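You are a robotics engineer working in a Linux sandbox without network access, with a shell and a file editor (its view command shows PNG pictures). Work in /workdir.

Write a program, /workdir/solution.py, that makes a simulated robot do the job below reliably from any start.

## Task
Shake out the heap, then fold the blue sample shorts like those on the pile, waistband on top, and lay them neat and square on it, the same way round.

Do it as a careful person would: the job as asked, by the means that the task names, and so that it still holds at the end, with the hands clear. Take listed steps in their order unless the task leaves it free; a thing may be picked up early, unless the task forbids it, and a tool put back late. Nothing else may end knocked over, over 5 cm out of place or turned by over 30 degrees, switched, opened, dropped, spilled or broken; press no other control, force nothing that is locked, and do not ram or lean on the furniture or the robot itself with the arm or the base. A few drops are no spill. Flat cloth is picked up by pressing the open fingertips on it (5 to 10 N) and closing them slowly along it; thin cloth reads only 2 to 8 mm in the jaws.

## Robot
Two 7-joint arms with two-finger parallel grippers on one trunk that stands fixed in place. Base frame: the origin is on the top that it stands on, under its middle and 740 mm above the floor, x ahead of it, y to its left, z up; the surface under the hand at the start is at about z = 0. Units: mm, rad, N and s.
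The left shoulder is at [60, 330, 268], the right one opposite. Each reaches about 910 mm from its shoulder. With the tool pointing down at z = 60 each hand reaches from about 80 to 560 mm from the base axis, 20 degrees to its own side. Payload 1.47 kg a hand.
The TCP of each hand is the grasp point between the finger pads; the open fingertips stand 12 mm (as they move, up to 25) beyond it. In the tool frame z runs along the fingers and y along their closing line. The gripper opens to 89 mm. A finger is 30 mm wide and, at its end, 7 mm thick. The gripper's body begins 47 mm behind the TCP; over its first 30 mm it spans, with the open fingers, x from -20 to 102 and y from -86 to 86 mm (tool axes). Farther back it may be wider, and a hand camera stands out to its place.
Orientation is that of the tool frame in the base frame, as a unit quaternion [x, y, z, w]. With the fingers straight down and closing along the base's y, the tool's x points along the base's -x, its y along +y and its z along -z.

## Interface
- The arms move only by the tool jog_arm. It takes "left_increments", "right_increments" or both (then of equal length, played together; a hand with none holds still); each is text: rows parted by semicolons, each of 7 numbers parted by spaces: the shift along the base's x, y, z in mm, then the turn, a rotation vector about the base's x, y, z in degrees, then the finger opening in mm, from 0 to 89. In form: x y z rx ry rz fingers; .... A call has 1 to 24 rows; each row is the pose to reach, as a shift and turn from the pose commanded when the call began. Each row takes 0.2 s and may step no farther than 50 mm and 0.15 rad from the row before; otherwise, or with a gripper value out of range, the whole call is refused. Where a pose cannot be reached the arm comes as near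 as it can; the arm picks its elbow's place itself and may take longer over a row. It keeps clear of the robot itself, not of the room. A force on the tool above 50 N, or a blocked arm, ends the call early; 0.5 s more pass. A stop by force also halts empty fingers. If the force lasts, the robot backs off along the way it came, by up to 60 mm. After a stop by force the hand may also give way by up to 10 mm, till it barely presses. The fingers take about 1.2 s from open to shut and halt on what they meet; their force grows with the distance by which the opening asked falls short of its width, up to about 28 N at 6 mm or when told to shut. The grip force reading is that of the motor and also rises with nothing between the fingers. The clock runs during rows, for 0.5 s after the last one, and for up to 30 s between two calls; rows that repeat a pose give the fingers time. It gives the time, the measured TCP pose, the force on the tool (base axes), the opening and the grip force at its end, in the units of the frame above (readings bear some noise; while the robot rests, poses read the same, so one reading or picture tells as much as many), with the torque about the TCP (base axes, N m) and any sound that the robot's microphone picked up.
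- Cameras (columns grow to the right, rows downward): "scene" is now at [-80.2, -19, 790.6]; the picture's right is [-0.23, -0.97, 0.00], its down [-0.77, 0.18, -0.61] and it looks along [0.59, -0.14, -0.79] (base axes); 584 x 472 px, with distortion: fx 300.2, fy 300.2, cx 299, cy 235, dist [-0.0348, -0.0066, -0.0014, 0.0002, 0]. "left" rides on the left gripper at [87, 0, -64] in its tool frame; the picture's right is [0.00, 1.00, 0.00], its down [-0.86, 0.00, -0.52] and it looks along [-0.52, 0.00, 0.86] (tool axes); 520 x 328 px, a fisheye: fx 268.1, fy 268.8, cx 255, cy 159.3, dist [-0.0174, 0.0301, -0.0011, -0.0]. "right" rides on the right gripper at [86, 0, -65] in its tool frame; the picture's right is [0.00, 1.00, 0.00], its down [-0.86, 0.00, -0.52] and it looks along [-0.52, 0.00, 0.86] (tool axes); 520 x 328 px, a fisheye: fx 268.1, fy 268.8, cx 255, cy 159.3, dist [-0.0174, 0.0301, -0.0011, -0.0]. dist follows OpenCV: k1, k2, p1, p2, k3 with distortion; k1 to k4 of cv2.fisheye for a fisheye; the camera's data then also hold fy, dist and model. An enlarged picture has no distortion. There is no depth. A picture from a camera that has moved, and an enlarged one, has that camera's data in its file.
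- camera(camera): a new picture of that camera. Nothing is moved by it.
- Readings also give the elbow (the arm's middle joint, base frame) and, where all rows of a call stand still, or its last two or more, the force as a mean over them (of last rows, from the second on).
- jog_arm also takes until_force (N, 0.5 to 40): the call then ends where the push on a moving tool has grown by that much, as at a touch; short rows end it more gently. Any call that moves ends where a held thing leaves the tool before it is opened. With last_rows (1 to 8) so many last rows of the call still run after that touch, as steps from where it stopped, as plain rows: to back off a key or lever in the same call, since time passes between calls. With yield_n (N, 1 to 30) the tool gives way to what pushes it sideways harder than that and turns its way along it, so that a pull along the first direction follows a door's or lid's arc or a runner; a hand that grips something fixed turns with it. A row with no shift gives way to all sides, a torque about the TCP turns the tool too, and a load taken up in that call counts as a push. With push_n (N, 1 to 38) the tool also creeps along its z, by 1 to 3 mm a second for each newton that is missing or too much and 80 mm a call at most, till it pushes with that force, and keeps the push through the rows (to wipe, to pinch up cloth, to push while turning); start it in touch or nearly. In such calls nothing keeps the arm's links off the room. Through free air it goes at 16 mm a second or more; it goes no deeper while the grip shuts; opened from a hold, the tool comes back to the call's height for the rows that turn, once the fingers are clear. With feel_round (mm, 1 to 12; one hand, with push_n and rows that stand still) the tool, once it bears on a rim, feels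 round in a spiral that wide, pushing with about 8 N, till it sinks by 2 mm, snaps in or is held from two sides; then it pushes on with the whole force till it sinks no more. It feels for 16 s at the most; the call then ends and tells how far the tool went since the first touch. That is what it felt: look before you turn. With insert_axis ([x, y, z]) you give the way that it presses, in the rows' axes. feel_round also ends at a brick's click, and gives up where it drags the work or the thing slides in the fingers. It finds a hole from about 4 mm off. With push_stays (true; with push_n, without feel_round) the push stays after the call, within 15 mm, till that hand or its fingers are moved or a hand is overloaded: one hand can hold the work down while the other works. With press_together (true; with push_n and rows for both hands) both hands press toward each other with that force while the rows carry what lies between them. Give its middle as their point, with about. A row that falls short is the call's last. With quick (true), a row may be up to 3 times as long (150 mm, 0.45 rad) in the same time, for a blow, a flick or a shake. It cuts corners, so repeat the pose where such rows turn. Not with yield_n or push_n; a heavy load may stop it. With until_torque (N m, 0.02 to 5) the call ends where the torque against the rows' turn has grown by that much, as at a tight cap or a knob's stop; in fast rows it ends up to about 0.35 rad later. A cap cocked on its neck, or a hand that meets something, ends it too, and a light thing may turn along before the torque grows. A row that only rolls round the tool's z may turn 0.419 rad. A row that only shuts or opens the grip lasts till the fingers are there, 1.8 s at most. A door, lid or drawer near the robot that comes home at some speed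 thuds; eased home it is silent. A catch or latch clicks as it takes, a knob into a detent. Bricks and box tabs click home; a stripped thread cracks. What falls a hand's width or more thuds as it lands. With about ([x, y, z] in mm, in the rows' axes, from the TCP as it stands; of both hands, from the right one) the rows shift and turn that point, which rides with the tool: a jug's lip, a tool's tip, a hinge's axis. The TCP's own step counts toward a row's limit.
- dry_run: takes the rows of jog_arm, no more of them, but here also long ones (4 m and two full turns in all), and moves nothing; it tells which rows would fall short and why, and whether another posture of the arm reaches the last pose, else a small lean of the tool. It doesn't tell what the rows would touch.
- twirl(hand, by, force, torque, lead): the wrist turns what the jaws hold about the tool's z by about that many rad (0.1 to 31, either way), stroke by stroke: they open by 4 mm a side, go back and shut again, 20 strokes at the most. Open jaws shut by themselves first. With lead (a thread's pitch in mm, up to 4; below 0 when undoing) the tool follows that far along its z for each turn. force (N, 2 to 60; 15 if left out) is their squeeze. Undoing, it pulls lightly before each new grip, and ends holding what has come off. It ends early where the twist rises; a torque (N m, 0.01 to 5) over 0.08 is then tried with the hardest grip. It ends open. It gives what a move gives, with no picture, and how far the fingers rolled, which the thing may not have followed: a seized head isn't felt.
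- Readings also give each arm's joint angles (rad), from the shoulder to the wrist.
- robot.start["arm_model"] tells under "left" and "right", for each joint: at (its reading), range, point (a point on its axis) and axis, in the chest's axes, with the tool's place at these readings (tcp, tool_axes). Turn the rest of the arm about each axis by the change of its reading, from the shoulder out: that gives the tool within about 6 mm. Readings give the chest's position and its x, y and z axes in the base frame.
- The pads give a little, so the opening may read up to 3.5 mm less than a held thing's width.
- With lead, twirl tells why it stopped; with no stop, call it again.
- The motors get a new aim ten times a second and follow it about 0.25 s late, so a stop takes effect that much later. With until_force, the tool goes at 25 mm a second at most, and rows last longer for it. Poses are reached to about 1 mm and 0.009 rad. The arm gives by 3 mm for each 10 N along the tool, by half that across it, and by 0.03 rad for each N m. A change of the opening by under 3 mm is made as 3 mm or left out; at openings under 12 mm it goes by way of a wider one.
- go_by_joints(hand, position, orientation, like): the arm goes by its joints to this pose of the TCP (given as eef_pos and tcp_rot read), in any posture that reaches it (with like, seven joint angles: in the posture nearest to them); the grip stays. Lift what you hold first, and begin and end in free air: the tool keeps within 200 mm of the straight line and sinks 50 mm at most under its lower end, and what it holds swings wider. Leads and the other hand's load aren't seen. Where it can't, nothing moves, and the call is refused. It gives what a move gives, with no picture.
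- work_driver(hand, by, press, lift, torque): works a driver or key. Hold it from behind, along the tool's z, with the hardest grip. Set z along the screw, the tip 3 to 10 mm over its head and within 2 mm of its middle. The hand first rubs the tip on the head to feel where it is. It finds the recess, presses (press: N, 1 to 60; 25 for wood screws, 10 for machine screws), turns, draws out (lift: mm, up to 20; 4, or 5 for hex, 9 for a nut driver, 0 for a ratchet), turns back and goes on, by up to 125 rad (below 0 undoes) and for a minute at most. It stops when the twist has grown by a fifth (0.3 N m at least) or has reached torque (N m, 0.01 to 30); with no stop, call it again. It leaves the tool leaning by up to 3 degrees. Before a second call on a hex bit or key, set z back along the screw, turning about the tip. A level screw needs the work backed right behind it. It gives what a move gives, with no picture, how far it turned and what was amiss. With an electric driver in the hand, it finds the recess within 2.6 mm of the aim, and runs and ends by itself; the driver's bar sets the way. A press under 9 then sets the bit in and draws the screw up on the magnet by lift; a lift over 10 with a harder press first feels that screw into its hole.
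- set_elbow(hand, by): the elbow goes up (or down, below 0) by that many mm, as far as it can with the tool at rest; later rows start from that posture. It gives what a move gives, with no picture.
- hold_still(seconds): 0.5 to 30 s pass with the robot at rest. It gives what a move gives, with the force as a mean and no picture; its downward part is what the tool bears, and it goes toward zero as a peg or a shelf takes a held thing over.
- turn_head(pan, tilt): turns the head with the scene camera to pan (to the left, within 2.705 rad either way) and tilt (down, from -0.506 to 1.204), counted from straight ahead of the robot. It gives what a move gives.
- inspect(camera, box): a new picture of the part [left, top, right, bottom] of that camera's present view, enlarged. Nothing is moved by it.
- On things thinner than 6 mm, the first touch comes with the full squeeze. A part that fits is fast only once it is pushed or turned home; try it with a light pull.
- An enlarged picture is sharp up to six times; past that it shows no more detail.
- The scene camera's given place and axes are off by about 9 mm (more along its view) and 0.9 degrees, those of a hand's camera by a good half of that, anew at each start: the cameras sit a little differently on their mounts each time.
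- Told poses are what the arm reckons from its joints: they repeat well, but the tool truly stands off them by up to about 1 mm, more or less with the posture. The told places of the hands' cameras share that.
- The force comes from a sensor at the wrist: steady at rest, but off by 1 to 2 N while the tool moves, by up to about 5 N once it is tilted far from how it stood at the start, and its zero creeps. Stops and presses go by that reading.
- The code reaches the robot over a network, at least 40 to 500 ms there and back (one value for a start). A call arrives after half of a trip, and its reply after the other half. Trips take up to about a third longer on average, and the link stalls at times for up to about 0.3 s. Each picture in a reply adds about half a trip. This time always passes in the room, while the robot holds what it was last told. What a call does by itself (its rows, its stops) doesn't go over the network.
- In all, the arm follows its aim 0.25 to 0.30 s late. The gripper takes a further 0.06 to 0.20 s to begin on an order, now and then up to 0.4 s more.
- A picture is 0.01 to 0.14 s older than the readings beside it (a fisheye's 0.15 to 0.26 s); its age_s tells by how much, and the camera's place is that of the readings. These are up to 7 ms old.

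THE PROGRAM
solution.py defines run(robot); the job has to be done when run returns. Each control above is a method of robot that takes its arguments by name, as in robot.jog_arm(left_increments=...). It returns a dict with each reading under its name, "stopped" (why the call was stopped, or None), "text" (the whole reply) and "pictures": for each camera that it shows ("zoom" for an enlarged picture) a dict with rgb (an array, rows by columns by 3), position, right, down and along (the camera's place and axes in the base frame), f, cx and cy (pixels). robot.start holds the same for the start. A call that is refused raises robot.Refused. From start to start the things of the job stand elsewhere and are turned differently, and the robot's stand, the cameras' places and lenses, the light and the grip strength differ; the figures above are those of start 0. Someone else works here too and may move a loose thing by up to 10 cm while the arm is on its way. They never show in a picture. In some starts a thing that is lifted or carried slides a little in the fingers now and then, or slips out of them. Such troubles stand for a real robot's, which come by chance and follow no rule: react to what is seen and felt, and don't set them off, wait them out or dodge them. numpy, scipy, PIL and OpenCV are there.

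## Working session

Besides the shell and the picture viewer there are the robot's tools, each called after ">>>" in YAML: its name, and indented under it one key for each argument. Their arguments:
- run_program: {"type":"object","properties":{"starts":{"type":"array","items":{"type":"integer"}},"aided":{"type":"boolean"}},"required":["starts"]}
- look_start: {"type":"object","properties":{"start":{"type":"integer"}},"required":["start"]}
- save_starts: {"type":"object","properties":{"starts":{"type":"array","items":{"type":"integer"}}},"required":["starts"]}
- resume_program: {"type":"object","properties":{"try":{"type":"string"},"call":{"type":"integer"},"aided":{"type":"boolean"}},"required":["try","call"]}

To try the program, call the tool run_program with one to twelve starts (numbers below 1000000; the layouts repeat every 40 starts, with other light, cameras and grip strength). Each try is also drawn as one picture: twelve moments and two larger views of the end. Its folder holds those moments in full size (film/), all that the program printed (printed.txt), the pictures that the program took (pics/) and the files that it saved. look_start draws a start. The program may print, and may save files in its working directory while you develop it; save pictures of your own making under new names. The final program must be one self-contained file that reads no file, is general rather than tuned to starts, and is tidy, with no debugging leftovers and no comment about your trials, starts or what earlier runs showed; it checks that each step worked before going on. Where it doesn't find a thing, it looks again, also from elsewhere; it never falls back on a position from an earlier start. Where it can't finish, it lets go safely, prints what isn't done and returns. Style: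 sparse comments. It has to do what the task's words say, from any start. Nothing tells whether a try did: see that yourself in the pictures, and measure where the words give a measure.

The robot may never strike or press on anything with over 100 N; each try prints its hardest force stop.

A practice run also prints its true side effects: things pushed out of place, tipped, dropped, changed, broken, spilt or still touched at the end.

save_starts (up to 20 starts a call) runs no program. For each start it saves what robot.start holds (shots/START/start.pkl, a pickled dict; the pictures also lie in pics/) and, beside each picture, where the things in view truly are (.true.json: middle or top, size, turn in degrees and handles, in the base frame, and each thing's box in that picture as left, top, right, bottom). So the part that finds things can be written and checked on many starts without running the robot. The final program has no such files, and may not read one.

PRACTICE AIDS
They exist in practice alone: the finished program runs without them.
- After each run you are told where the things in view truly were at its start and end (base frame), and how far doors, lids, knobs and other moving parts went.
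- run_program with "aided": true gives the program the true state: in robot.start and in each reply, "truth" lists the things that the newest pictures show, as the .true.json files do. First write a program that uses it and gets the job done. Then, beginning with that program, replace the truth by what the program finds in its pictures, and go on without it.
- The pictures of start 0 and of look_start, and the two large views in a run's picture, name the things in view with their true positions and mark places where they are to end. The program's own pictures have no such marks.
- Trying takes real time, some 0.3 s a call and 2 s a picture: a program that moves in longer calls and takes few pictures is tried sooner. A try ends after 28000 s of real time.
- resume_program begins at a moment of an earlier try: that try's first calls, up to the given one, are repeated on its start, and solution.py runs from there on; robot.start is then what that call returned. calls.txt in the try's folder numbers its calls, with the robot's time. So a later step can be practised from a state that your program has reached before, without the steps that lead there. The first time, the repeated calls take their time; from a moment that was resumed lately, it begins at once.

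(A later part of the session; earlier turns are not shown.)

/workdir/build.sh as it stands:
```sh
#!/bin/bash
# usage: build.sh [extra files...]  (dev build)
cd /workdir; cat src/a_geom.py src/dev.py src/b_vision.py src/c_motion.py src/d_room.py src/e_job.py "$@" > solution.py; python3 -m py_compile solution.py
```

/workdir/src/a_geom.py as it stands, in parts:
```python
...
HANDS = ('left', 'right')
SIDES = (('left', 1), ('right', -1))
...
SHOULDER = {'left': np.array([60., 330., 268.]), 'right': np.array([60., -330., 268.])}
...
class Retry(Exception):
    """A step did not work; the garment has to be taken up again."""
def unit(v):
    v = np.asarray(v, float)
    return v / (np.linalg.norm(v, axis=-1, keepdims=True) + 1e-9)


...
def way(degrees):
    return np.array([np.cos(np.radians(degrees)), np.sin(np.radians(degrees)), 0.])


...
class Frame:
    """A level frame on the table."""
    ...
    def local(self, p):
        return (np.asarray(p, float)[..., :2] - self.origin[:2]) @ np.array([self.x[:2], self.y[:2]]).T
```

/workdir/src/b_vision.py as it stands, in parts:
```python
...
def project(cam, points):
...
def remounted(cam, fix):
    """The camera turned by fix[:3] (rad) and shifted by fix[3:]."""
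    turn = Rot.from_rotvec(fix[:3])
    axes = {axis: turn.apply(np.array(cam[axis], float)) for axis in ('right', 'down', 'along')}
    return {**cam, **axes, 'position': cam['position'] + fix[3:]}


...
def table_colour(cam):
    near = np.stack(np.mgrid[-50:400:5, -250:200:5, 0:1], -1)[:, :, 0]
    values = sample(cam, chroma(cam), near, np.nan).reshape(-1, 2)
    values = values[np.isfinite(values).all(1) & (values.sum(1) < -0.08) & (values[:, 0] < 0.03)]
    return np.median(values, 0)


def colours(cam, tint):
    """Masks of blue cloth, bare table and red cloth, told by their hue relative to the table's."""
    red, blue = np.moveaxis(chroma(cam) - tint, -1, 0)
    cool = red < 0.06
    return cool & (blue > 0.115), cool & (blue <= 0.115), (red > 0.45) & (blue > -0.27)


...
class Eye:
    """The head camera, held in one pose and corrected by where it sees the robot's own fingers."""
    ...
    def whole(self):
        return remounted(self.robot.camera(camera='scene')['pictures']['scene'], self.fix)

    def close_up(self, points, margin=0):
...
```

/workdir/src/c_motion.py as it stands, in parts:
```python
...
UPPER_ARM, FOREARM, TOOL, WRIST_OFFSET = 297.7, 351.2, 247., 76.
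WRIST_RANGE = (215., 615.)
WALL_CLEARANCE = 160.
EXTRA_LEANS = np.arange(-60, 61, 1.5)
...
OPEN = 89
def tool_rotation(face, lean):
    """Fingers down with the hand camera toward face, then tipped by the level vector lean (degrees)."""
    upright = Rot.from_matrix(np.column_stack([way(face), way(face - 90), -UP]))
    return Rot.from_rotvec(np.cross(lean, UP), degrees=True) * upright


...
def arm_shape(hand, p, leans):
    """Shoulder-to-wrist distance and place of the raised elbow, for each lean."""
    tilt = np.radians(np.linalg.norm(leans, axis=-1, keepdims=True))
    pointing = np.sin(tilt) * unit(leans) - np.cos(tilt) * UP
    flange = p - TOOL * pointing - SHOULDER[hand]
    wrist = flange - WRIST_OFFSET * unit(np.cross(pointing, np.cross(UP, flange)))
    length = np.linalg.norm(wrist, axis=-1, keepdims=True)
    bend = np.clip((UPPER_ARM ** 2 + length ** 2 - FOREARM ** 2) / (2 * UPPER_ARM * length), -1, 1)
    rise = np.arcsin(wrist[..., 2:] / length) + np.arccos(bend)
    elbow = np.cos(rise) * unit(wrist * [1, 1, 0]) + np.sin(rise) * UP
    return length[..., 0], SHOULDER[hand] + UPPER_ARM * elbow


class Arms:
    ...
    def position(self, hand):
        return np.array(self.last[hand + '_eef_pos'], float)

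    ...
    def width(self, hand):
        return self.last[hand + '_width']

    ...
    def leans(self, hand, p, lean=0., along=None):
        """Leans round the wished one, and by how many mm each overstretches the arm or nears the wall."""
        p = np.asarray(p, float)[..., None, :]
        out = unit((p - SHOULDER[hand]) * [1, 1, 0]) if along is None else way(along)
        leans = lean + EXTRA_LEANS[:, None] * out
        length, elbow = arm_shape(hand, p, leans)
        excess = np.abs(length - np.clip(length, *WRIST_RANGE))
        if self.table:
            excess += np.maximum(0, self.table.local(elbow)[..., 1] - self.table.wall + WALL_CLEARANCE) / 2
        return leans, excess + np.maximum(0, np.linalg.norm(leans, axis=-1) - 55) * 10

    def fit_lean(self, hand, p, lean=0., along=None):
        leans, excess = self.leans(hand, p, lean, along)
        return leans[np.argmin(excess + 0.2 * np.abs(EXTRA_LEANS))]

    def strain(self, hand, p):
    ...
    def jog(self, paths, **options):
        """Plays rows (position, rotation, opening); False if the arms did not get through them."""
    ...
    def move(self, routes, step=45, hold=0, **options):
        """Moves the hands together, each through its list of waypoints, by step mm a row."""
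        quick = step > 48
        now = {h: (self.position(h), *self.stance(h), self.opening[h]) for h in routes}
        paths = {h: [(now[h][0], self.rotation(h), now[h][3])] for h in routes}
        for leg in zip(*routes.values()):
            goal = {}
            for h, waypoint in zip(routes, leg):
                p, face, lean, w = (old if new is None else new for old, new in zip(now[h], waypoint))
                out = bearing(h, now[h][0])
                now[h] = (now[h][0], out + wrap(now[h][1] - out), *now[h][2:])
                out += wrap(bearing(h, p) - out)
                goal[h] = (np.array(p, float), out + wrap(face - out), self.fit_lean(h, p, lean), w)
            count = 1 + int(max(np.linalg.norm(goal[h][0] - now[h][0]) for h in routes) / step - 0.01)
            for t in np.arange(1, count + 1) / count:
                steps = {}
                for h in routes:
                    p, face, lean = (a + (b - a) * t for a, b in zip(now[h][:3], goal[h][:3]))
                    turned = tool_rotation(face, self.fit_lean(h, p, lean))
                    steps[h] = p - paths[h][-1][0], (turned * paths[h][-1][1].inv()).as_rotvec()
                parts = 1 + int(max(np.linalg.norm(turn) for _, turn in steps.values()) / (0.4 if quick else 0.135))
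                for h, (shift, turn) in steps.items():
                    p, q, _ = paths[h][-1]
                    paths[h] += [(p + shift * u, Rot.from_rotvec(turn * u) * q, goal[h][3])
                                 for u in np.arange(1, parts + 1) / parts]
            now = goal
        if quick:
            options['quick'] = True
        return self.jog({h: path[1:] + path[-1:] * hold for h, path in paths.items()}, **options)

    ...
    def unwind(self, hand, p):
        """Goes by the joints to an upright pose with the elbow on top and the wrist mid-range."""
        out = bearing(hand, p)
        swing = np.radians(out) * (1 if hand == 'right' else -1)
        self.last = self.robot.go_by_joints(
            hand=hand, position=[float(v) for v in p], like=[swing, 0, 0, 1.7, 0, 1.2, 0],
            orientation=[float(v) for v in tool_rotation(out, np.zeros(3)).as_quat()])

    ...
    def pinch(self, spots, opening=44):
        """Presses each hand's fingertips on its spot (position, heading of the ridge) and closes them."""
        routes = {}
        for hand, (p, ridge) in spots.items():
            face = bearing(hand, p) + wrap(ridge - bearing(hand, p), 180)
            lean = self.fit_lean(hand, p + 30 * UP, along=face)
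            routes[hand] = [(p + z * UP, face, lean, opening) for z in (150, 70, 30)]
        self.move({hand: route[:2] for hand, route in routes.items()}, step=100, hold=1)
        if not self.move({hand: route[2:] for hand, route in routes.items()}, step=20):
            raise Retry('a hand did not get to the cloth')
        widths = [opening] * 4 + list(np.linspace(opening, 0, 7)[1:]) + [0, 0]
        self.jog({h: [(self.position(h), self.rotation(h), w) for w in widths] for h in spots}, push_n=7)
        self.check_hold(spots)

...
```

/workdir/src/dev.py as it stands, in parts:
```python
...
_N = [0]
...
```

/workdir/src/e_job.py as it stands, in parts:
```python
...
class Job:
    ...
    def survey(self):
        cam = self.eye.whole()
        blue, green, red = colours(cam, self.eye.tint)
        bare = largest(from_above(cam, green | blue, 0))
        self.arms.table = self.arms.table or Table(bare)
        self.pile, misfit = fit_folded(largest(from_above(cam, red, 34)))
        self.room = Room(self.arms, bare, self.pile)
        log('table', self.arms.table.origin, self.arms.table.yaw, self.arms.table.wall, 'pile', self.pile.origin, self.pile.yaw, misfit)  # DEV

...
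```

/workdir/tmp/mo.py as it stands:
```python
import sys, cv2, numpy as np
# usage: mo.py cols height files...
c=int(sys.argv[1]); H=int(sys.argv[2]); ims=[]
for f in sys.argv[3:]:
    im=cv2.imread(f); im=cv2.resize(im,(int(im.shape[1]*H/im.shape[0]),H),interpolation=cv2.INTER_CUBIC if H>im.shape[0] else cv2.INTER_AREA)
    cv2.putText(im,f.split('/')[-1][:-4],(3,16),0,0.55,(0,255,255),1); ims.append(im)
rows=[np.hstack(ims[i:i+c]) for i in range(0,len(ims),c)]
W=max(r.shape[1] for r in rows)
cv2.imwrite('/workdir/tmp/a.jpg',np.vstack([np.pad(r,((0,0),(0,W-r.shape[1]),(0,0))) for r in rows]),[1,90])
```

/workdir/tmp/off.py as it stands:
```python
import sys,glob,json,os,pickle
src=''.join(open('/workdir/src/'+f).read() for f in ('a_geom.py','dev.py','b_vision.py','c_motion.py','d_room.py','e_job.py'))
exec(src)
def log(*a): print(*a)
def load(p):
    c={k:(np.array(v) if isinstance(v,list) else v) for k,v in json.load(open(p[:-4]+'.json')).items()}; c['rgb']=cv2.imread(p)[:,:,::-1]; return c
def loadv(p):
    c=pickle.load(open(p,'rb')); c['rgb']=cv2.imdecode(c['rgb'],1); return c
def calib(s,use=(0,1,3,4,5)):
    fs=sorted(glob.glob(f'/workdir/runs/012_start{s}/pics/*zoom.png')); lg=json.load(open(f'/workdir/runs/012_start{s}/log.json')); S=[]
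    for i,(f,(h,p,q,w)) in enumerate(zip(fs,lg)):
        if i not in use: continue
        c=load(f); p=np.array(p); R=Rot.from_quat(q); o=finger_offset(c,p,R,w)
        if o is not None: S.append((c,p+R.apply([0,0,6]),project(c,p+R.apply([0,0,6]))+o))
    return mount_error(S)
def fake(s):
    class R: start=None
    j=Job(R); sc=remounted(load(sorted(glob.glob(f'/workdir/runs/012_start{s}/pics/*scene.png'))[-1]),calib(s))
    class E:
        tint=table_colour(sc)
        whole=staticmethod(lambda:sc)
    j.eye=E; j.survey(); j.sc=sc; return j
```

```bash
cd /workdir; cat > tmp/el.py <<'E'
exec(open('/workdir/tmp/off.py').read())
import re
rows=[]
for f in sorted(glob.glob('/workdir/runs/015_*/log.txt')):
    for x in open(f):
        if x.startswith('table'):
            m=re.match(r'table \[(.*?)\] (\S+) (\S+)',x); T=Frame([float(v) for v in m[1].split()],float(m[2])); wall=float(m[3]); print(f[-18:],T.origin,T.yaw,round(wall),'shoulder clearance',round(wall-T.local(SHOULDER['right'])[1]))
        m=re.match(r'r t([\d.]+) \[(.*?)\] err \[(.*?)\] face (\S+) \[(.*?)\] F .* q (.*) el(\S+)',x)
        if m:
            v=lambda s:np.array([float(t) for t in s.split()])
            p=v(m[2])+v(m[3]); lean=np.append(v(m[5]),0)
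            L,e=arm_shape('right',p,lean[None]); mod=T.local(e[0])[1]-wall
            rows.append((float(m[7]),mod,L[0],*p,*lean[:2],f[-16:-8],m[6],m[4]))
rows.sort(key=lambda r:-r[0])
for r in rows[:16]: print('act %d model %d L %d p %d %d %d lean %d %d'%r[:8],r[8:])
d=np.array([r[0]-r[1] for r in rows]); print(np.percentile(d,[0,5,50,95,100]))
rows.sort(key=lambda r:-(r[0]-r[1]))
for r in rows[:8]: print('act %d model %d L %d p %d %d %d lean %d %d'%r[:8],r[8:])
E
python3 tmp/el.py
```

```text
015_start0/log.txt [ 811. -159.    0.] 135.0 791 shoulder clearance 139
015_start1/log.txt [ 842. -118.    0.] 135.0 798 shoulder clearance 95
15_start13/log.txt [ 562. -388.    0.] 90.0 762 shoulder clearance 260
15_start22/log.txt [ 560. -388.    0.] 90.0 760 shoulder clearance 260
15_start25/log.txt [ 810. -160.    0.] 135.0 786 shoulder clearance 136
015_start3/log.txt [ 558. -386.    0.] 90.0 758 shoulder clearance 260
15_start39/log.txt [ 808. -158.    0.] 135.0 789 shoulder clearance 139
015_start5/log.txt [ 845. -123.    0.] 135.0 789 shoulder clearance 88
act -62 model -162 L 490 p 145 -213 498 lean -2 -4 ('_start13', '-0.1 -0.9 0.3 1.8 0.2 2.3 1.6', '-80')
act -80 model -158 L 395 p 165 -176 379 lean -5 -7 ('_start13', '0.4 -0.9 0.3 2.2 0.2 1.9 -0.3', '54')
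act -83 model -81 L 515 p 316 -281 422 lean -30 -1 ('5_start1', '0.0 -0.2 0.1 1.7 0.1 2.2 -0.8', '54')
act -83 model -72 L 576 p 334 -263 528 lean -12 2 ('5_start5', '-0.1 -0.2 0.2 1.4 0.1 2.2 -2.2', '136')
act -136 model -167 L 257 p 198 -181 158 lean -22 -4 ('_start22', '0.3 -0.6 0.3 2.7 0.3 1.4 0.2', '12')
act -148 model -159 L 255 p 305 -279 158 lean -4 -16 ('5_start3', '0.2 -0.6 0.2 2.7 -0.2 1.1 -0.9', '75')
act -149 model -153 L 618 p 570 -356 520 lean 11 1 ('5_start5', '-0.2 0.2 0.1 1.0 0.0 1.8 -2.3', '128')
act -149 model -153 L 618 p 570 -356 520 lean 11 1 ('5_start5', '-0.2 0.2 0.1 1.0 0.0 1.8 -2.3', '128')
act -150 model -149 L 614 p 570 -351 521 lean 12 2 ('5_start5', '0.0 0.1 -0.1 1.1 0.1 1.7 1.6', '-92')
act -151 model -154 L 613 p 584 -332 520 lean 14 1 ('5_start5', '-0.1 0.1 0.1 1.1 -0.0 1.7 -2.3', '134')
act -152 model -159 L 229 p 192 -71 30 lean 8 -7 ('_start25', '0.7 -0.1 0.5 2.8 -0.3 0.5 -1.0', '137')
act -152 model -154 L 612 p 583 -330 520 lean 14 0 ('5_start5', '-0.1 0.1 0.1 1.1 -0.0 1.7 -2.3', '134')
act -152 model -155 L 613 p 584 -330 520 lean 14 0 ('5_start5', '-0.1 0.2 0.2 1.1 -0.0 1.7 -2.3', '134')
act -154 model -162 L 370 p 192 -72 157 lean -4 -30 ('_start25', '0.7 -0.1 0.5 2.3 -0.1 1.4 -1.2', '136')
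act -154 model -159 L 614 p 556 -272 520 lean 10 1 ('5_start5', '-0.0 0.1 0.2 1.1 -0.0 1.8 -2.1', '128')
act -155 model -162 L 370 p 192 -72 157 lean -4 -30 ('_start25', '0.7 -0.1 0.5 2.3 -0.1 1.4 -1.2', '136')
[-57.  -6.   0.  10. 101.]
act -62 model -162 L 490 p 145 -213 498 lean -2 -4 ('_start13', '-0.1 -0.9 0.3 1.8 0.2 2.3 1.6', '-80')
act -80 model -158 L 395 p 165 -176 379 lean -5 -7 ('_start13', '0.4 -0.9 0.3 2.2 0.2 1.9 -0.3', '54')
act -182 model -258 L 337 p 186 33 158 lean 0 0 ('_start13', '0.2 -0.3 1.0 2.5 0.4 0.9 1.2', '-11')
act -175 model -245 L 565 p 205 -42 530 lean 0 0 ('_start22', '0.0 -0.4 0.7 1.4 0.3 2.1 0.1', '42')
act -158 model -205 L 279 p 298 -116 158 lean 0 0 ('_start13', '0.2 -0.5 0.5 2.7 0.3 0.9 -1.0', '85')
act -136 model -167 L 257 p 198 -181 158 lean -22 -4 ('_start22', '0.3 -0.6 0.3 2.7 0.3 1.4 0.2', '12')
act -231 model -257 L 248 p 298 -116 69 lean 0 0 ('_start13', '0.2 -0.2 0.6 2.8 0.2 0.6 -0.9', '85')
act -205 model -225 L 223 p 200 -182 70 lean -22 -5 ('_start22', '0.3 -0.3 0.4 2.8 0.3 1.0 0.2', '12')
```

```bash
cd /workdir; python3 - <<'E'
import cv2,numpy as np
ims=[cv2.imread(f'runs/015_start25/{n}.jpg')[330:730,180:580] for n in ('v09_lie','v10_lie','v11_lie')]
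ims+=[cv2.imread(f'runs/015_start22/{n}.jpg')[330:730,300:700] for n in ('v01_lie',)]
cv2.imwrite('tmp/a.jpg',np.hstack(ims))
E
grep -v "^   truth" runs/015_start25/log.txt | grep -B4 "RETRY the cloth" | cut -c1-200;  grep "truth" runs/015_start25/log.txt | tail -1; ls runs/015_start25/pics | tail -12
```

```text
arrange 2 Non [ 475. -110.    0.] 10.0
l t173.3 [420. -13. 160.] err [ 0.  2. -4.] face 36 [0. 0.] F [-0. -0. -1.] w 4.4 g 15.5 q 1.3 0.2 -0.6 2.1 0.1 0.9 1.3 el-578 828s
r t173.3 [194. -70. 160.] err [-2. -2. -3.] face 136 [ -4. -30.] F [-0.  0. -0.] w 0.0 g 12.9 q 0.7 -0.1 0.5 2.3 -0.1 1.4 -1.2 el-154 828s
    ['stopped in row 2 (right hand): the held thing left the tool; the commanded pose is now the measured one']
RETRY the cloth is not in the fingers
--
l t183.4 [467.   4.  30.] err [-0.  0. -0.] face 25 [-0. -0.] F [-0.  0.  0.] w 44.1 g 0.1 q 1.2 0.5 -0.6 2.0 0.4 0.7 0.8 el-550 848s
r t183.4 [213. -37.  36.] err [ 0.  1. -0.] face 147 [0. 0.] F [-0.  0. -0.] w 44.1 g 0.1 q 0.6 -0.0 0.5 2.7 0.0 0.4 -1.5 el-176 848s
l t189.8 [466.   4.  30.] err [ 1. -1. -3.] face 25 [-0. -0.] F [-1.  0.  8.] w 5.7 g 14.7 q 1.2 0.6 -0.5 2.0 0.4 0.7 0.8 el-550 884s
r t189.8 [214. -36.  36.] err [ 3.  3. -5.] face 147 [1. 1.] F [1. 2. 8.] w 0.0 g 13.5 q 0.6 -0.0 0.5 2.7 0.0 0.4 -1.5 el-184 884s
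RETRY the cloth is not in the fingers
--
l t201.2 [466.   6.  30.] err [-1.  0. -0.] face 19 [0. 0.] F [0. 0. 0.] w 44.1 g 0.0 q 1.2 0.5 -0.6 2.0 0.4 0.7 0.7 el-547 922s
r t201.2 [212. -36.  36.] err [-0. -1.  0.] face 148 [-0. -0.] F [-0. -0.  0.] w 44.1 g 0.1 q 0.6 -0.0 0.5 2.7 0.1 0.4 -1.5 el-174 922s
l t210.1 [465.   6.  30.] err [ 2. -2. -3.] face 19 [ 1. -0.] F [-1. -1.  8.] w 8.0 g 18.7 q 1.2 0.5 -0.5 2.0 0.4 0.7 0.7 el-549 970s
r t210.1 [211. -38.  36.] err [ 1.  1. -9.] face 148 [ 0. -0.] F [-2. -1.  8.] w 0.0 g 8.2 q 0.6 0.0 0.5 2.7 -0.0 0.4 -1.5 el-185 970s
RETRY the cloth is not in the fingers
   truth open 0.6 top 53.0 corners [[320, -411, 26], [549, -169, 30], [439, 31, 2], [240, -40, 7]] neck [283.0, 6.0, 3.0]
135_zoom.json
135_zoom.png
143_zoom.json
143_zoom.png
144_zoom.json
144_zoom.png
145_zoom.json
145_zoom.png
146_zoom.json
146_zoom.png
147_zoom.json
147_zoom.png
```

View /workdir/tmp/a.jpg

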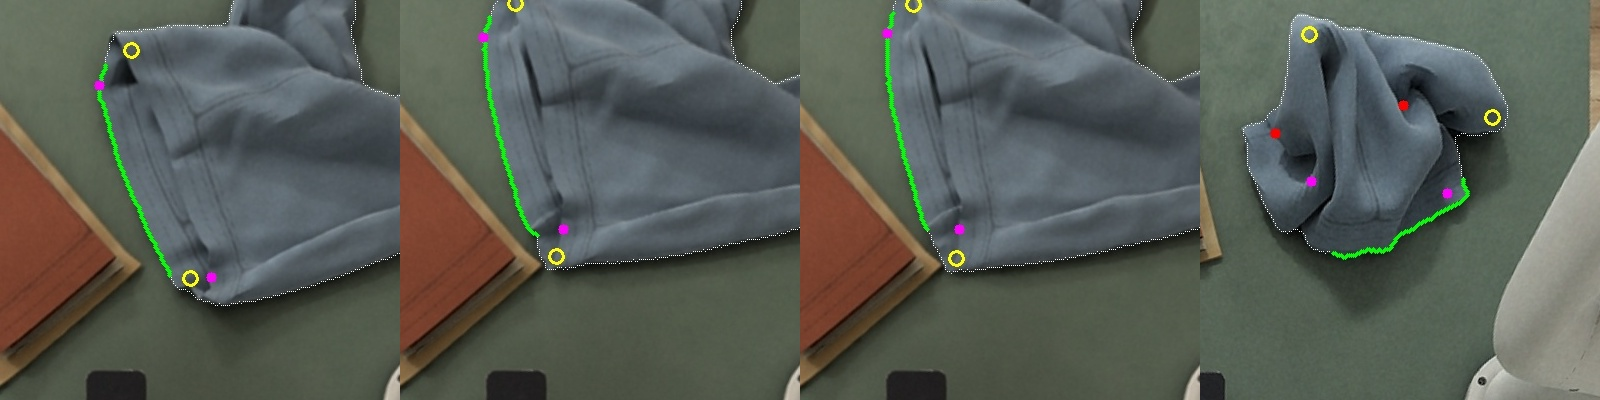

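```bash
cd /workdir; tail -22 runs/015_start0/calls.txt | cut -c1-110; tail -18 runs/015_start39/calls.txt | cut -c1-80; grep -v "^   truth" runs/015_start0/log.txt | tail -24 | cut -c1-200; grep -E "^(fix|table)" runs/015_start{0,39}/log.txt; ls runs/015_start0/pics | head -30
```

```text
42 62.0 s inspect
43 62.1 s inspect
44 62.1 s inspect
45 64.7 s jog_arm
46 65.9 s jog_arm
47 75.4 s jog_arm
48 76.9 s jog_arm
49 78.8 s jog_arm
50 80.4 s jog_arm
51 81.2 s jog_arm
52 85.5 s jog_arm
53 85.6 s inspect
54 85.7 s inspect
55 85.8 s inspect
56 85.8 s inspect
57 85.9 s inspect
58 88.4 s jog_arm
59 91.4 s jog_arm
60 93.0 s jog_arm
61 95.9 s jog_arm
62 96.0 s inspect
63 96.1 s inspect
37 55.1 s inspect
38 57.6 s jog_arm
39 58.7 s jog_arm
40 63.3 s jog_arm
41 64.5 s jog_arm
42 66.5 s jog_arm
43 68.9 s jog_arm
44 70.0 s jog_arm
45 74.1 s jog_arm
46 74.2 s inspect
47 74.3 s inspect
48 74.5 s inspect
49 76.7 s jog_arm
50 80.0 s jog_arm
51 81.6 s jog_arm
52 84.4 s jog_arm
53 84.5 s inspect
54 84.7 s inspect
l t75.4 [469. -69.  29.] err [ 0. -1. -1.] face -106 [ 0. -0.] F [-1.  2.  8.] w 6.6 g 4.6 q 0.5 0.6 0.3 1.8 -0.3 0.7 -0.9 el-654 372s
r t75.4 [ 615. -272.   30.] err [ 2. -1. -4.] face -14 [ 0. -0.] F [ 0. -1.  7.] w 4.7 g 7.5 q 0.0 0.6 0.1 1.9 -0.1 0.7 0.4 el-287 372s
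arrange 3 Non [ 490. -170.    0.] 10.0
l t76.9 [470. -70. 160.] err [-0.  1. -5.] face -106 [0. 0.] F [ 1. -0. -1.] w 3.9 g 27.6 q 0.4 0.4 0.4 1.7 -0.2 1.0 -0.9 el-644 381s
r t76.9 [ 617. -273.  160.] err [-3.  0. -5.] face -14 [-0. -0.] F [-0.  0. -0.] w 3.9 g 5.0 q 0.0 0.4 0.1 1.8 -0.1 1.0 0.4 el-250 381s
l t78.8 [468. -47. 520.] err [-0.  1.  0.] face -131 [ 15. -13.] F [ 1.  0. -1.] w 3.5 g 27.7 q 0.3 0.2 0.5 1.1 -0.1 1.5 -1.5 el-624 392s
r t78.8 [ 512. -293.  520.] err [ 0.  0. -1.] face -39 [3. 0.] F [-0.  0. -1.] w 3.9 g 4.8 q 0.0 0.1 0.1 1.1 -0.0 1.9 0.8 el-200 392s
l t80.4 [441. 106. 521.] err [  24. -138.   -0.] face -131 [ 14. -13.] F [ 1. -0. -1.] w 3.5 g 27.6 q 0.3 0.1 0.5 1.2 -0.1 1.5 -1.5 el-621 401s
r t80.4 [ 539. -445.  519.] err [-24. 137.   2.] face -39 [4. 0.] F [-0.  0. -0.] w 2.7 g 6.3 q -0.0 0.1 0.1 1.1 -0.0 1.9 0.7 el-197 401s
    ["stopped in row 3 (left hand): the force on the tool changed by as much as was asked; the commanded pose now lies on the row's line, as far along as the tool got"]
l t81.2 [466. -36. 520.] err [ 1. -0. -0.] face -131 [ 13. -12.] F [ 1.  0. -1.] w 3.5 g 27.8 q 0.3 0.2 0.5 1.1 -0.1 1.6 -1.5 el-625 404s
r t81.2 [ 514. -304.  520.] err [-1.  1. -2.] face -39 [ 3. -0.] F [-0.  0. -1.] w 2.0 g 27.5 q -0.0 0.1 0.1 1.1 -0.0 1.9 0.7 el-198 404s
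l t85.5 [467. -36. 520.] err [ 0.  0. -0.] face -132 [ 13. -12.] F [ 1.  0. -1.] w 3.9 g 28.0 q 0.3 0.2 0.5 1.1 -0.1 1.6 -1.5 el-626 427s
r t85.5 [ 513. -304.  518.] err [ 0. -0.  0.] face -39 [ 3. -0.] F [-0.  1. -1.] w 2.3 g 28.1 q -0.0 0.1 0.1 1.1 -0.0 1.9 0.7 el-198 427s
hang span 272 area 147460.0 WW 3.9 2.3
arrange 9 ({' [640. -95.   0.] 20.0
l t88.4 [246. -94. 530.] err [-1.  0.  1.] face -121 [ 3. -7.] F [ 1.  0. -1.] w 3.5 g 27.4 q 0.5 0.1 0.7 1.1 -0.1 1.9 -0.9 el-588 442s
r t88.4 [ 339. -349.  530.] err [ 0. -0.  0.] face -29 [-22.   1.] F [ 0.  1. -1.] w 2.0 g 28.1 q -0.1 -0.1 0.0 1.2 0.0 2.4 0.4 el-160 442s
l t91.4 [594.  33.  30.] err [1. 0. 1.] face -121 [-0. -0.] F [0. 1. 2.] w 3.9 g 28.3 q 0.3 0.7 0.3 1.6 -0.3 0.8 -1.5 el-707 459s
r t91.4 [ 686. -223.   30.] err [-0. -0. -0.] face -29 [-0. -0.] F [1. 1. 2.] w 2.0 g 27.8 q 0.1 0.8 0.1 1.5 -0.1 0.9 0.7 el-333 459s
l t93.0 [595.  33.  31.] err [-1. -0. -2.] face -121 [-0. -0.] F [ 0.  1. -0.] w 49.1 g 0.0 q 0.3 0.7 0.3 1.6 -0.3 0.8 -1.5 el-707 465s
r t93.0 [ 686. -223.   30.] err [ 0. -0.  0.] face -29 [-0. -0.] F [-0.  0. -0.] w 49.5 g 0.1 q 0.1 0.8 0.1 1.5 -0.1 0.9 0.7 el-333 465s
l t95.9 [450. 420. 380.] err [0. 0. 0.] face 13 [-0. -0.] F [ 0.  0. -0.] w 88.9 g 0.1 q -0.2 -0.2 -0.0 1.9 -0.0 1.5 0.0 el-589 470s
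r t95.9 [ 640. -440.  380.] err [-0.  0.  0.] face -11 [ 3. -0.] F [0. 0. 0.] w 88.9 g 0.1 q -0.2 0.4 0.0 1.1 -0.0 1.6 0.0 el-230 470s
runs/015_start0/log.txt:fix [ 3.  4. -2.] [ -0. -11.   3.] 6
runs/015_start0/log.txt:table [ 811. -159.    0.] 135.0 790.5453813665604 pile [237. 112.   0.] 151.88885581657672 1.345673254493192
runs/015_start39/log.txt:fix [-2. -8.  2.] [17. -3. -2.] 6
runs/015_start39/log.txt:table [ 808. -158.    0.] 135.0 789.1311678041874 pile [301.  83.   0.] 129.89226728662112 1.5401357806836975
000_left.json
000_left.png
000_right.json
000_right.png
000_scene.json
000_scene.png
006_scene.json
006_scene.png
008_zoom.json
008_zoom.png
009_zoom.json
009_zoom.png
011_zoom.json
011_zoom.png
012_zoom.json
012_zoom.png
015_zoom.json
015_zoom.png
016_zoom.json
016_zoom.png
017_scene.json
017_scene.png
018_zoom.json
018_zoom.png
019_zoom.json
019_zoom.png
026_zoom.json
026_zoom.png
027_zoom.json
027_zoom.png
```

```bash
cd /workdir; python3 - <<'E'
p='src/c_motion.py'; s=open(p).read()
s=s.replace('''    """Shoulder-to-wrist distance and place of the raised elbow, for each lean."""''','''    """The wrist as seen from the shoulder and the place of the raised elbow, for each lean."""''')
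s=s.replace("    return length[..., 0], SHOULDER[hand] + UPPER_ARM * elbow","    return wrist, SHOULDER[hand] + UPPER_ARM * elbow")
old=s[s.index("        out = unit((p - SHOULDER[hand]) * [1, 1, 0]) if along"):s.index("    def fit_lean")]
new='''        out = unit((p - SHOULDER[hand]) * [1, 1, 0])
        leans = lean + EXTRA_LEANS[:, None] * (out if along is None else way(along))
        wrist, elbow = arm_shape(hand, p, leans)
        length = np.linalg.norm(wrist, axis=-1)
        excess = (np.abs(length - np.clip(length, *WRIST_RANGE)) + np.maximum(0, 130 - (wrist * out).sum(-1))
                  + np.maximum(0, WALL_CLEARANCE - self.clearance(elbow)) / 2)
        return leans, excess + np.maximum(0, np.linalg.norm(leans, axis=-1) - 55) * 10

    def clearance(self, elbow):
        return self.table.wall - self.table.local(elbow)[..., 1] if self.table else np.inf

'''
s=s.replace(old,new)
s=s.replace('''                    turned = tool_rotation(face, self.fit_lean(h, p, lean))
''','''                    lean = self.fit_lean(h, p, lean)
                    if self.clearance(arm_shape(h, p, lean)[1]) < WALL_CLEARANCE - 32:
                        raise Retry('an elbow would come too near the wall')
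                    turned = tool_rotation(face, lean)
''')
s=s.replace("widths = [opening] * 4 + list(np.linspace(opening, 0, 7)[1:]) + [0, 0]","widths = [opening] * 3 + list(np.arange(opening, 15, -7)) + [0] * 3")
open(p,'w').write(s)

p='src/dev.py'; s=open(p).read()
s+='''
def save_job(job):
    import pickle
    pickle.dump({'fix': job.eye.fix, 'tint': job.eye.tint, 'told': job.eye.told, 'cam': job.cam0}, open('job.pkl', 'wb'))
def restore(robot, folder, fix=None):
    import pickle, json, glob, os
    job = Job(robot); job.arms.last = robot.hold_still(seconds=0.5); eye = job.eye = Eye.__new__(Eye); eye.robot = robot
    folder = '/workdir/runs/' + folder
    if fix is None:
        d = pickle.load(open(folder + '/job.pkl', 'rb')); eye.fix, eye.tint, eye.told, cam = d['fix'], d['tint'], d['told'], d['cam']
    else:
        def load(p):
            c = {k: (np.array(v) if isinstance(v, list) else v) for k, v in json.load(open(p[:-4] + '.json')).items()}; c['rgb'] = cv2.imread(p)[:, :, ::-1]; return c
        fs = sorted(glob.glob(folder + '/pics/*scene.png')); eye.told = load(fs[1]); eye.tint = table_colour(eye.told)
        eye.fix = np.array([*np.radians(np.array(fix[:3]) / 10), *fix[3:]]); cam = remounted(load(fs[2]), eye.fix)
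    eye.whole = lambda: cam; job.survey(); del eye.whole
    job.arms.opening = {h: 0 if job.arms.width(h) < 15 else job.arms.width(h) for h in HANDS}
    return job
def photo(job, name, points=None, margin=40):
    cam = job.eye.close_up(np.array(points), margin) if points is not None else job.eye.whole()
    _N[0] += 1
    cv2.imwrite('v%02d_%s.jpg' % (_N[0], name), cam['rgb'][..., ::-1])
'''
open(p,'w').write(s)
p='src/e_job.py'; s=open(p).read()
s=s.replace("        blue, green, red = colours(cam, self.eye.tint)\n","        self.cam0 = cam; save_job(self)  # DEV\n        blue, green, red = colours(cam, self.eye.tint)\n")
open(p,'w').write(s)
E
cat > tmp/x1.py <<'E'


def run(robot):
    job = Job(robot); arms = job.arms
    arms.unwind('left', (450, 300, 300))
    start, rotation = arms.position('right'), arms.rotation('right')
    clear = np.array([600., -400., 330.])
    arms.jog({'right': [(start + (clear - start) * t, rotation, OPEN) for t in (1 / 3, 2 / 3, 1, 1)]}, quick=True)
    arms.unwind('right', clear)
    robot.turn_head(pan=-0.1, tilt=0.9)
    n = 0
    for name, fl, fr, w in (('out', 90, -90, 44), ('same', -90, -90, 44), ('in', -90, 90, 44), ('perp', 0, 0, 44), ('perp0', 0, 0, 0), ('diag', 45, -45, 44), ('diagin', -45, 45, 44)):
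        for lean in (0, 12, 24):
            arms.move({h: [((400, side * 150, 200), f, np.array([0, -side * lean, 0.]), w)] for (h, side), f in zip(SIDES, (fl, fr))}, step=100, hold=1)
            rows = {h + '_increments': ';'.join('0 %.1f 0 0 0 0 %d' % (-side * 5 * k, w) for k in range(1, 25)) for h, side in SIDES}
            r = robot.dry_run(**rows)
            log(name, lean, 'DRY', r['text'][:400].replace('\n', ' / '))
        if name in ('out', 'perp0'):
            n += 1
            cam = robot.inspect(camera='scene', box=[170, 0, 430, 220])['pictures']['zoom']; cv2.imwrite('v%02d_%s.jpg' % (n, name), cam['rgb'][..., ::-1])
E
./build.sh tmp/x1.py
```

```text
(no output)
```

>>> run_program:
  starts: [22]
  aided: true

```text
start 22: the program ran to its end; ended at 44 s after 48 calls; force stops 0; side effects: none; picture: runs/016_start22/film.png
truly, at the start (base frame, mm): blue sample shorts middle [325.0, -163.0, 32.0], its own corners (two of the hem, then the upper outer ends) [[365.0, -204.0, 1.0], [337.0, -77.0, 2.0], [288.0, -112.0, 2.0], [278.0, -248.0, 1.0]], the middle of its top edge [217.0, -160.0, 4.0], 23% lying open; folded shorts middle [316.0, 148.0, 30.0], turned 105.0 degrees; folded shorts middle [312.0, 140.0, 14.0], turned 102.0 degrees; sample board middle [313.0, 142.0, 3.0], turned 104.0 degrees
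truly, at the end (base frame, mm): blue sample shorts middle [325.0, -163.0, 32.0], its own corners (two of the hem, then the upper outer ends) [[365.0, -204.0, 1.0], [337.0, -77.0, 2.0], [288.0, -112.0, 2.0], [278.0, -248.0, 1.0]], the middle of its top edge [217.0, -160.0, 4.0], 23% lying open; folded shorts middle [316.0, 148.0, 30.0], turned 105.0 degrees; folded shorts middle [312.0, 140.0, 14.0], turned 102.0 degrees; sample board middle [313.0, 142.0, 3.0], turned 104.0 degrees
```

```bash
cd /workdir; grep DRY runs/016_start22/log.txt | cut -c1-260; python3 tmp/mo.py 2 480 runs/016_start22/v*.jpg
```

```text
out 0 DRY every row is in reach
out 12 DRY every row is in reach
out 24 DRY every row is in reach
same 0 DRY left hand would fall short: row 1, 2, 3, 4, 5, 6, 7, 8, 9, 10, 11, 12, 13, 14, 15, 16, 17, 18, 19, 20, 21, 22, 23, 24 (row 1: the arm would meet the robot's body; short by 4.0 mm and 0.0 rad; another posture of the arm reaches the last pose)
same 12 DRY left hand would fall short: row 1, 2, 3, 4, 5, 6, 7, 8, 9, 10, 11, 12, 13, 14, 15, 16, 17, 18, 19, 20, 21, 22, 23, 24 (row 1: the arm would meet the robot's body; short by 4.0 mm and 0.0 rad; another posture of the arm reaches the last pose)
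same 24 DRY left hand would fall short: row 1, 2, 3, 4, 5, 6, 7, 8, 9, 10, 11, 12, 13, 14, 15, 16, 17, 18, 19, 20, 21, 22, 23, 24 (row 1: the arm would meet the robot's body; short by 4.0 mm and 0.0 rad; another posture of the arm reaches the last pose)
in 0 DRY left hand would fall short: row 1, 2, 3, 4, 5, 6, 7, 8, 9, 10, 11, 12, 13, 14, 15, 16, 17, 18, 19, 20, 21, 22, 23, 24 (row 1: the arm would meet the robot's body; short by 4.0 mm and 0.0 rad; another posture of the arm reaches the last pose)
in 12 DRY left hand would fall short: row 1, 2, 3, 4, 5, 6, 7, 8, 9, 10, 11, 12, 13, 14, 15, 16, 17, 18, 19, 20, 21, 22, 23, 24 (row 1: the arm would meet the robot's body; short by 4.0 mm and 0.0 rad; another posture of the arm reaches the last pose)
in 24 DRY left hand would fall short: row 1, 2, 3, 4, 5, 6, 7, 8, 9, 10, 11, 12, 13, 14, 15, 16, 17, 18, 19, 20, 21, 22, 23, 24 (row 1: the arm would meet the robot's body; short by 4.0 mm and 0.0 rad; another posture of the arm reaches the last pose)
perp 0 DRY left hand would fall short: row 1, 2, 3, 4, 5, 6, 7, 8, 9, 10, 11, 12, 13, 14, 15, 16, 17, 18, 19, 20, 21, 22, 23, 24 (row 1: the arm would meet the robot's body; short by 4.0 mm and 0.0 rad; another posture of the arm reaches the last pose)
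perp 12 DRY left hand would fall short: row 1, 2, 3, 4, 5, 6, 7, 8, 9, 10, 11, 12, 13, 14, 15, 16, 17, 18, 19, 20, 21, 22, 23, 24 (row 1: the arm would meet the robot's body; short by 4.0 mm and 0.0 rad; another posture of the arm reaches the last pose)
perp 24 DRY left hand would fall short: row 1, 2, 3, 4, 5, 6, 7, 8, 9, 10, 11, 12, 13, 14, 15, 16, 17, 18, 19, 20, 21, 22, 23, 24 (row 1: the arm would meet the robot's body; short by 4.0 mm and 0.0 rad; another posture of the arm reaches the last pose)
perp0 0 DRY left hand would fall short: row 1, 2, 3, 4, 5, 6, 7, 8, 9, 10, 11, 12, 13, 14, 15, 16, 17, 18, 19, 20, 21, 22, 23, 24 (row 1: the arm would meet the robot's body; short by 4.0 mm and 0.0 rad; another posture of the arm reaches the last pose)
perp0 12 DRY left hand would fall short: row 1, 2, 3, 4, 5, 6, 7, 8, 9, 10, 11, 12, 13, 14, 15, 16, 17, 18, 19, 20, 21, 22, 23, 24 (row 1: the arm would meet the robot's body; short by 4.0 mm and 0.0 rad; another posture of the arm reaches the last pose)
perp0 24 DRY left hand would fall short: row 1, 2, 3, 4, 5, 6, 7, 8, 9, 10, 11, 12, 13, 14, 15, 16, 17, 18, 19, 20, 21, 22, 23, 24 (row 1: the arm would meet the robot's body; short by 4.0 mm and 0.0 rad; another posture of the arm reaches the last pose)
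diag 0 DRY every row is in reach
diag 12 DRY every row is in reach
diag 24 DRY every row is in reach
diagin 0 DRY every row is in reach
diagin 12 DRY every row is in reach
diagin 24 DRY every row is in reach
```

View /workdir/tmp/a.jpg

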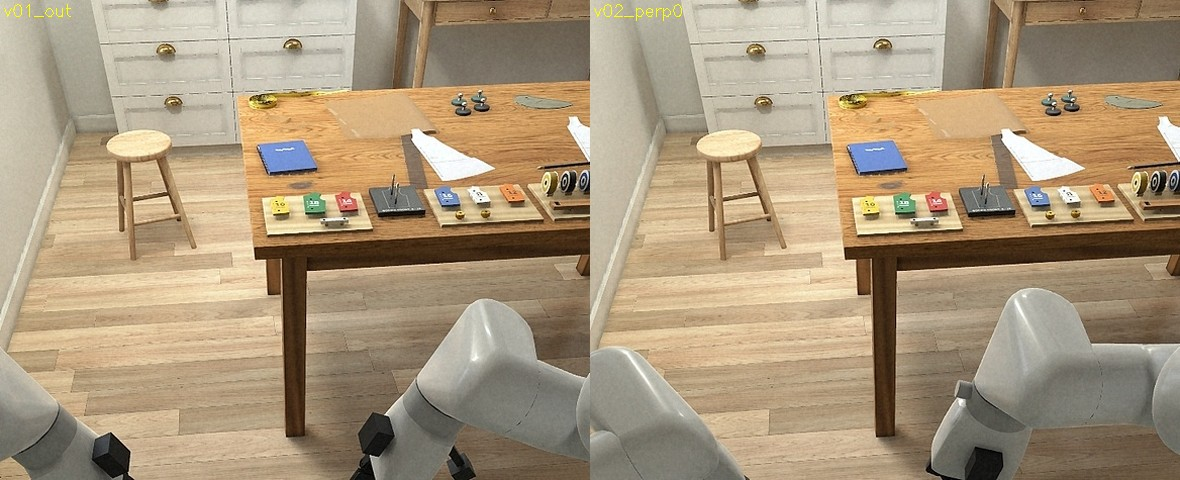

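```bash
cd /workdir; grep -v -E "DRY|truth" runs/016_start22/log.txt | cut -c1-230 | head -24; python3 tmp/mo.py 4 330 runs/016_start22/film/0[2-9]*.png 2>/dev/null || ls runs/016_start22/film
```

```text
r t6.0 [ 600. -400.  330.] err [-0.  0. -0.] face 180 [ 0. -0.] F [-0. -0.  0.] w 88.8 g 0.2 q -0.4 0.2 0.3 1.5 -0.1 1.4 3.1  2s
l t14.2 [400. 150. 200.] err [-0.  0.  0.] face 90 [-0.  0.] F [-0.  0.  0.] w 43.5 g 0.0 q -0.0 -0.3 0.5 2.4 0.1 1.0 1.9  8s
r t14.2 [ 400. -150.  200.] err [-1. -0. -0.] face -90 [-0. -0.] F [ 0.  0. -0.] w 44.3 g 0.0 q 0.1 -0.3 0.4 2.4 0.1 1.0 2.0  8s
l t15.6 [400. 150. 200.] err [ 1. -0.  1.] face 90 [  0. -12.] F [0. 0. 0.] w 44.0 g 0.0 q 0.0 -0.3 0.3 2.5 0.4 0.9 1.7  10s
r t15.6 [ 400. -150.  200.] err [1. 0. 0.] face -90 [ 0. 12.] F [-0.  0.  1.] w 44.3 g 0.1 q 0.1 -0.3 0.3 2.5 0.3 0.9 1.7  10s
l t17.0 [400. 150. 200.] err [-1.  0. -1.] face 90 [ -0. -24.] F [0. 0. 0.] w 44.0 g 0.1 q 0.1 -0.3 0.2 2.5 0.6 0.9 1.5  11s
r t17.0 [ 400. -150.  200.] err [ 0. -0. -0.] face -90 [ 0. 24.] F [-1.  0.  0.] w 44.3 g 0.0 q 0.2 -0.3 0.1 2.5 0.6 0.9 1.5  11s
l t19.8 [400. 150. 200.] err [ 0. -0. -1.] face -162 [11. -9.] F [-0.  0.  0.] w 43.5 g 0.0 q -0.9 -1.2 1.1 2.5 1.2 1.4 3.1  15s
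r t19.8 [ 400. -150.  200.] err [ 0. -0.  0.] face -90 [-0.  9.] F [-0.  0.  0.] w 44.3 g 0.0 q 0.1 -0.3 0.3 2.4 0.3 1.0 1.8  15s
    ["left hand out of reach, approached as far as the arm can: row 5 (row 5: the arm would meet the robot's body; short by 0.0 mm and 0.105 rad)"]
l t20.9 [400. 150. 200.] err [ 0. -1. -0.] face -163 [11. -9.] F [-0.  0.  0.] w 44.0 g 0.0 q -0.9 -1.2 1.1 2.5 1.2 1.4 3.1  16s
r t20.9 [ 400. -150.  200.] err [-0.  0.  0.] face -90 [-0. 10.] F [-0.  0.  0.] w 44.3 g 0.1 q 0.1 -0.3 0.3 2.4 0.3 1.0 1.8  16s
    ["left hand out of reach, approached as far as the arm can: row 1 (row 1: the arm would meet the robot's body; short by 0.0 mm and 0.332 rad)"]
l t22.1 [400. 150. 200.] err [ 0. -1. -0.] face -163 [11. -9.] F [ 0.  0. -0.] w 44.0 g 0.1 q -0.9 -1.2 1.1 2.5 1.2 1.4 3.1  17s
r t22.1 [ 400. -150.  200.] err [ 0. -0. -0.] face -90 [-0. 13.] F [-0. -1.  0.] w 44.3 g 0.0 q 0.1 -0.3 0.2 2.5 0.4 0.9 1.7  17s
    ["left hand out of reach, approached as far as the arm can: row 1 (row 1: the arm would meet the robot's body; short by 0.0 mm and 0.332 rad)"]
l t23.2 [400. 150. 200.] err [ 0. -1. -0.] face -163 [11. -9.] F [0. 0. 0.] w 44.0 g 0.1 q -0.9 -1.2 1.1 2.5 1.2 1.4 3.1  18s
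r t23.2 [ 400. -150.  200.] err [0. 0. 0.] face -67 [-3. 13.] F [-1. -0. -0.] w 44.3 g 0.1 q 0.2 -0.3 0.2 2.4 0.3 1.0 1.3  18s
    ["left hand out of reach, approached as far as the arm can: row 1 (row 1: the arm would meet the robot's body; short by 0.0 mm and 0.157 rad)"]
l t24.5 [400. 150. 200.] err [ 0. -1. -0.] face -163 [11. -9.] F [-0.  0. -0.] w 44.0 g 0.1 q -0.9 -1.2 1.1 2.5 1.2 1.4 3.1  20s
r t24.5 [ 400. -150.  200.] err [ 0.  0. -0.] face -45 [-3. 12.] F [-0. -0.  0.] w 44.3 g 0.0 q 0.2 -0.3 0.1 2.4 0.3 1.0 1.0  20s
    ["left hand out of reach, approached as far as the arm can: row 1 (row 1: the arm would meet the robot's body; short by 0.0 mm and 0.192 rad)"]
l t25.6 [400. 150. 200.] err [ 0. -1. -0.] face -163 [11. -9.] F [-0.  0.  0.] w 44.0 g 0.0 q -0.9 -1.2 1.1 2.5 1.2 1.4 3.1  21s
r t25.6 [ 400. -150.  200.] err [-0. -1. -0.] face -22 [-0. 13.] F [ 0. -0.  0.] w 44.3 g 0.1 q 0.3 -0.3 0.1 2.5 0.3 0.9 0.6  21s
```

View /workdir/tmp/a.jpg

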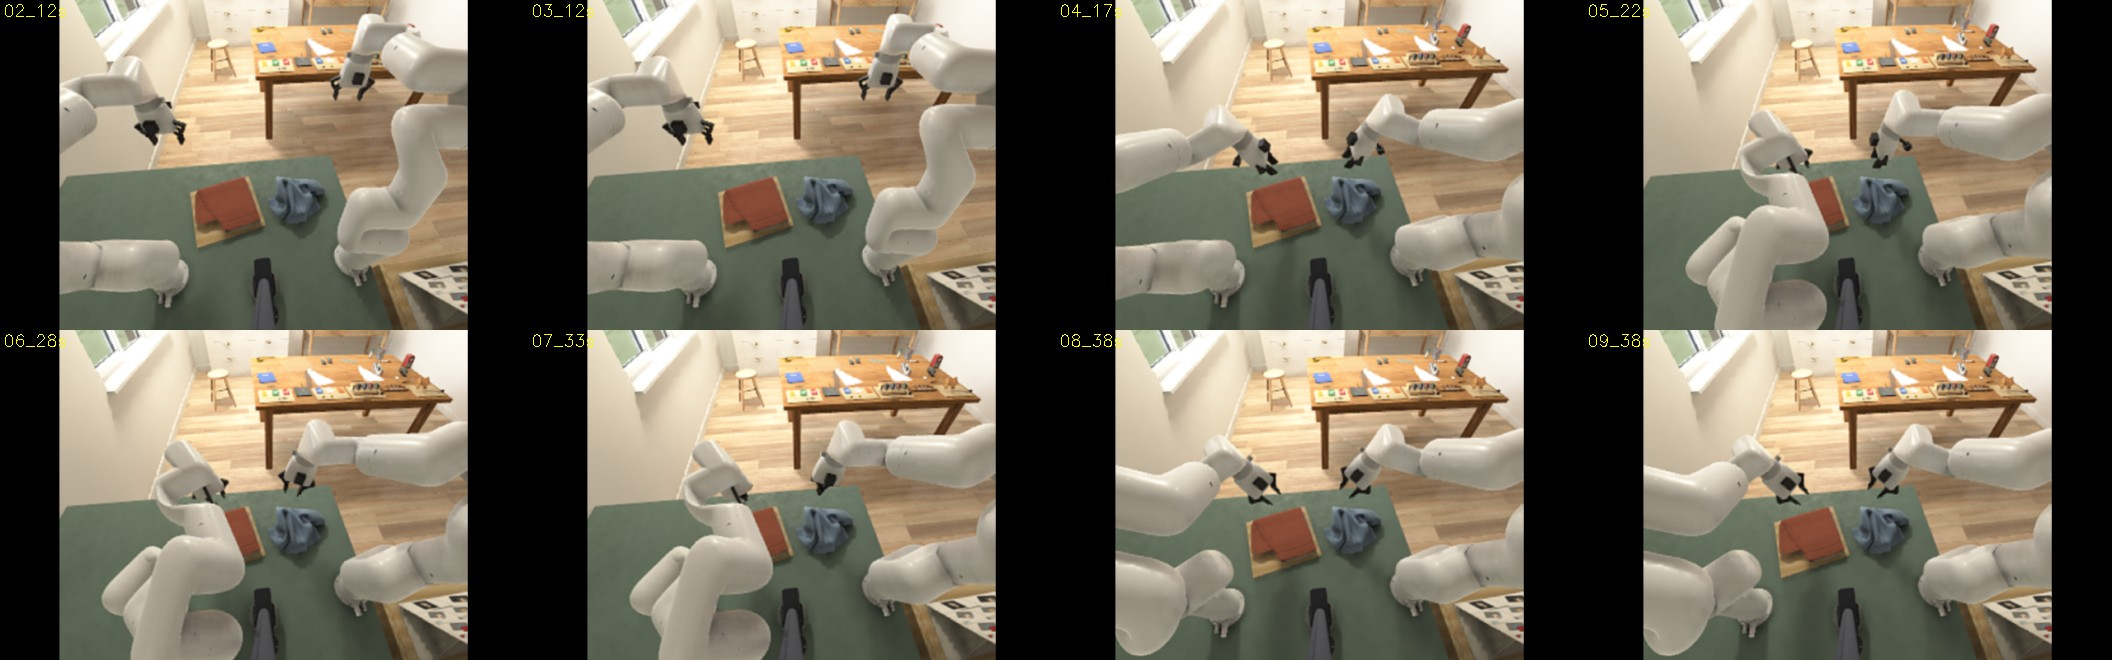

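```bash
cd /workdir; python3 - <<'E'
p='src/c_motion.py'; s=open(p).read()
s=s.replace("""            count = 1 + int(max(np.linalg.norm(goal[h][0] - now[h][0]) for h in routes) / step - 0.01)
""","""            count = 1 + int(max(max(np.linalg.norm(goal[h][0] - now[h][0]) / step, abs(goal[h][1] - now[h][1]) / 44)
                                for h in routes) - 0.01)
""")
open(p,'w').write(s)
p='tmp/x1.py'; s=open(p).read()
s=s.replace("""            rows = {h + '_increments': ';'.join('0 %.1f 0 0 0 0 %d' % (-side * 5 * k, w) for k in range(1, 25)) for h, side in SIDES}
""","""            rows = {'right_increments': ';'.join('0 %.1f 0 0 0 0 %d' % (10 * k, w) for k in range(1, 25))}
""")
s=s.replace("r['text'][:400]","'span 300-10k', r['text'][:400]")
s=s.replace("for lean in (0, 12, 24):","for lean in (24, 12, 0):")
s=s.replace("if name in ('out', 'perp0'):","if name in ('out', 'perp', 'perp0'):").replace("cam = robot.inspect(camera='scene', box=[170, 0, 430, 220])['pictures']['zoom']","c = robot.camera(camera='scene')['pictures']['scene']; uv = project(c, np.array([400, 0, 290.])); cam = robot.inspect(camera='scene', box=[int(uv[0] - 140), int(uv[1] - 90), int(uv[0] + 140), int(uv[1] + 70)])['pictures']['zoom']")
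open(p,'w').write(s)
E
./build.sh tmp/x1.py
```

```text
(no output)
```

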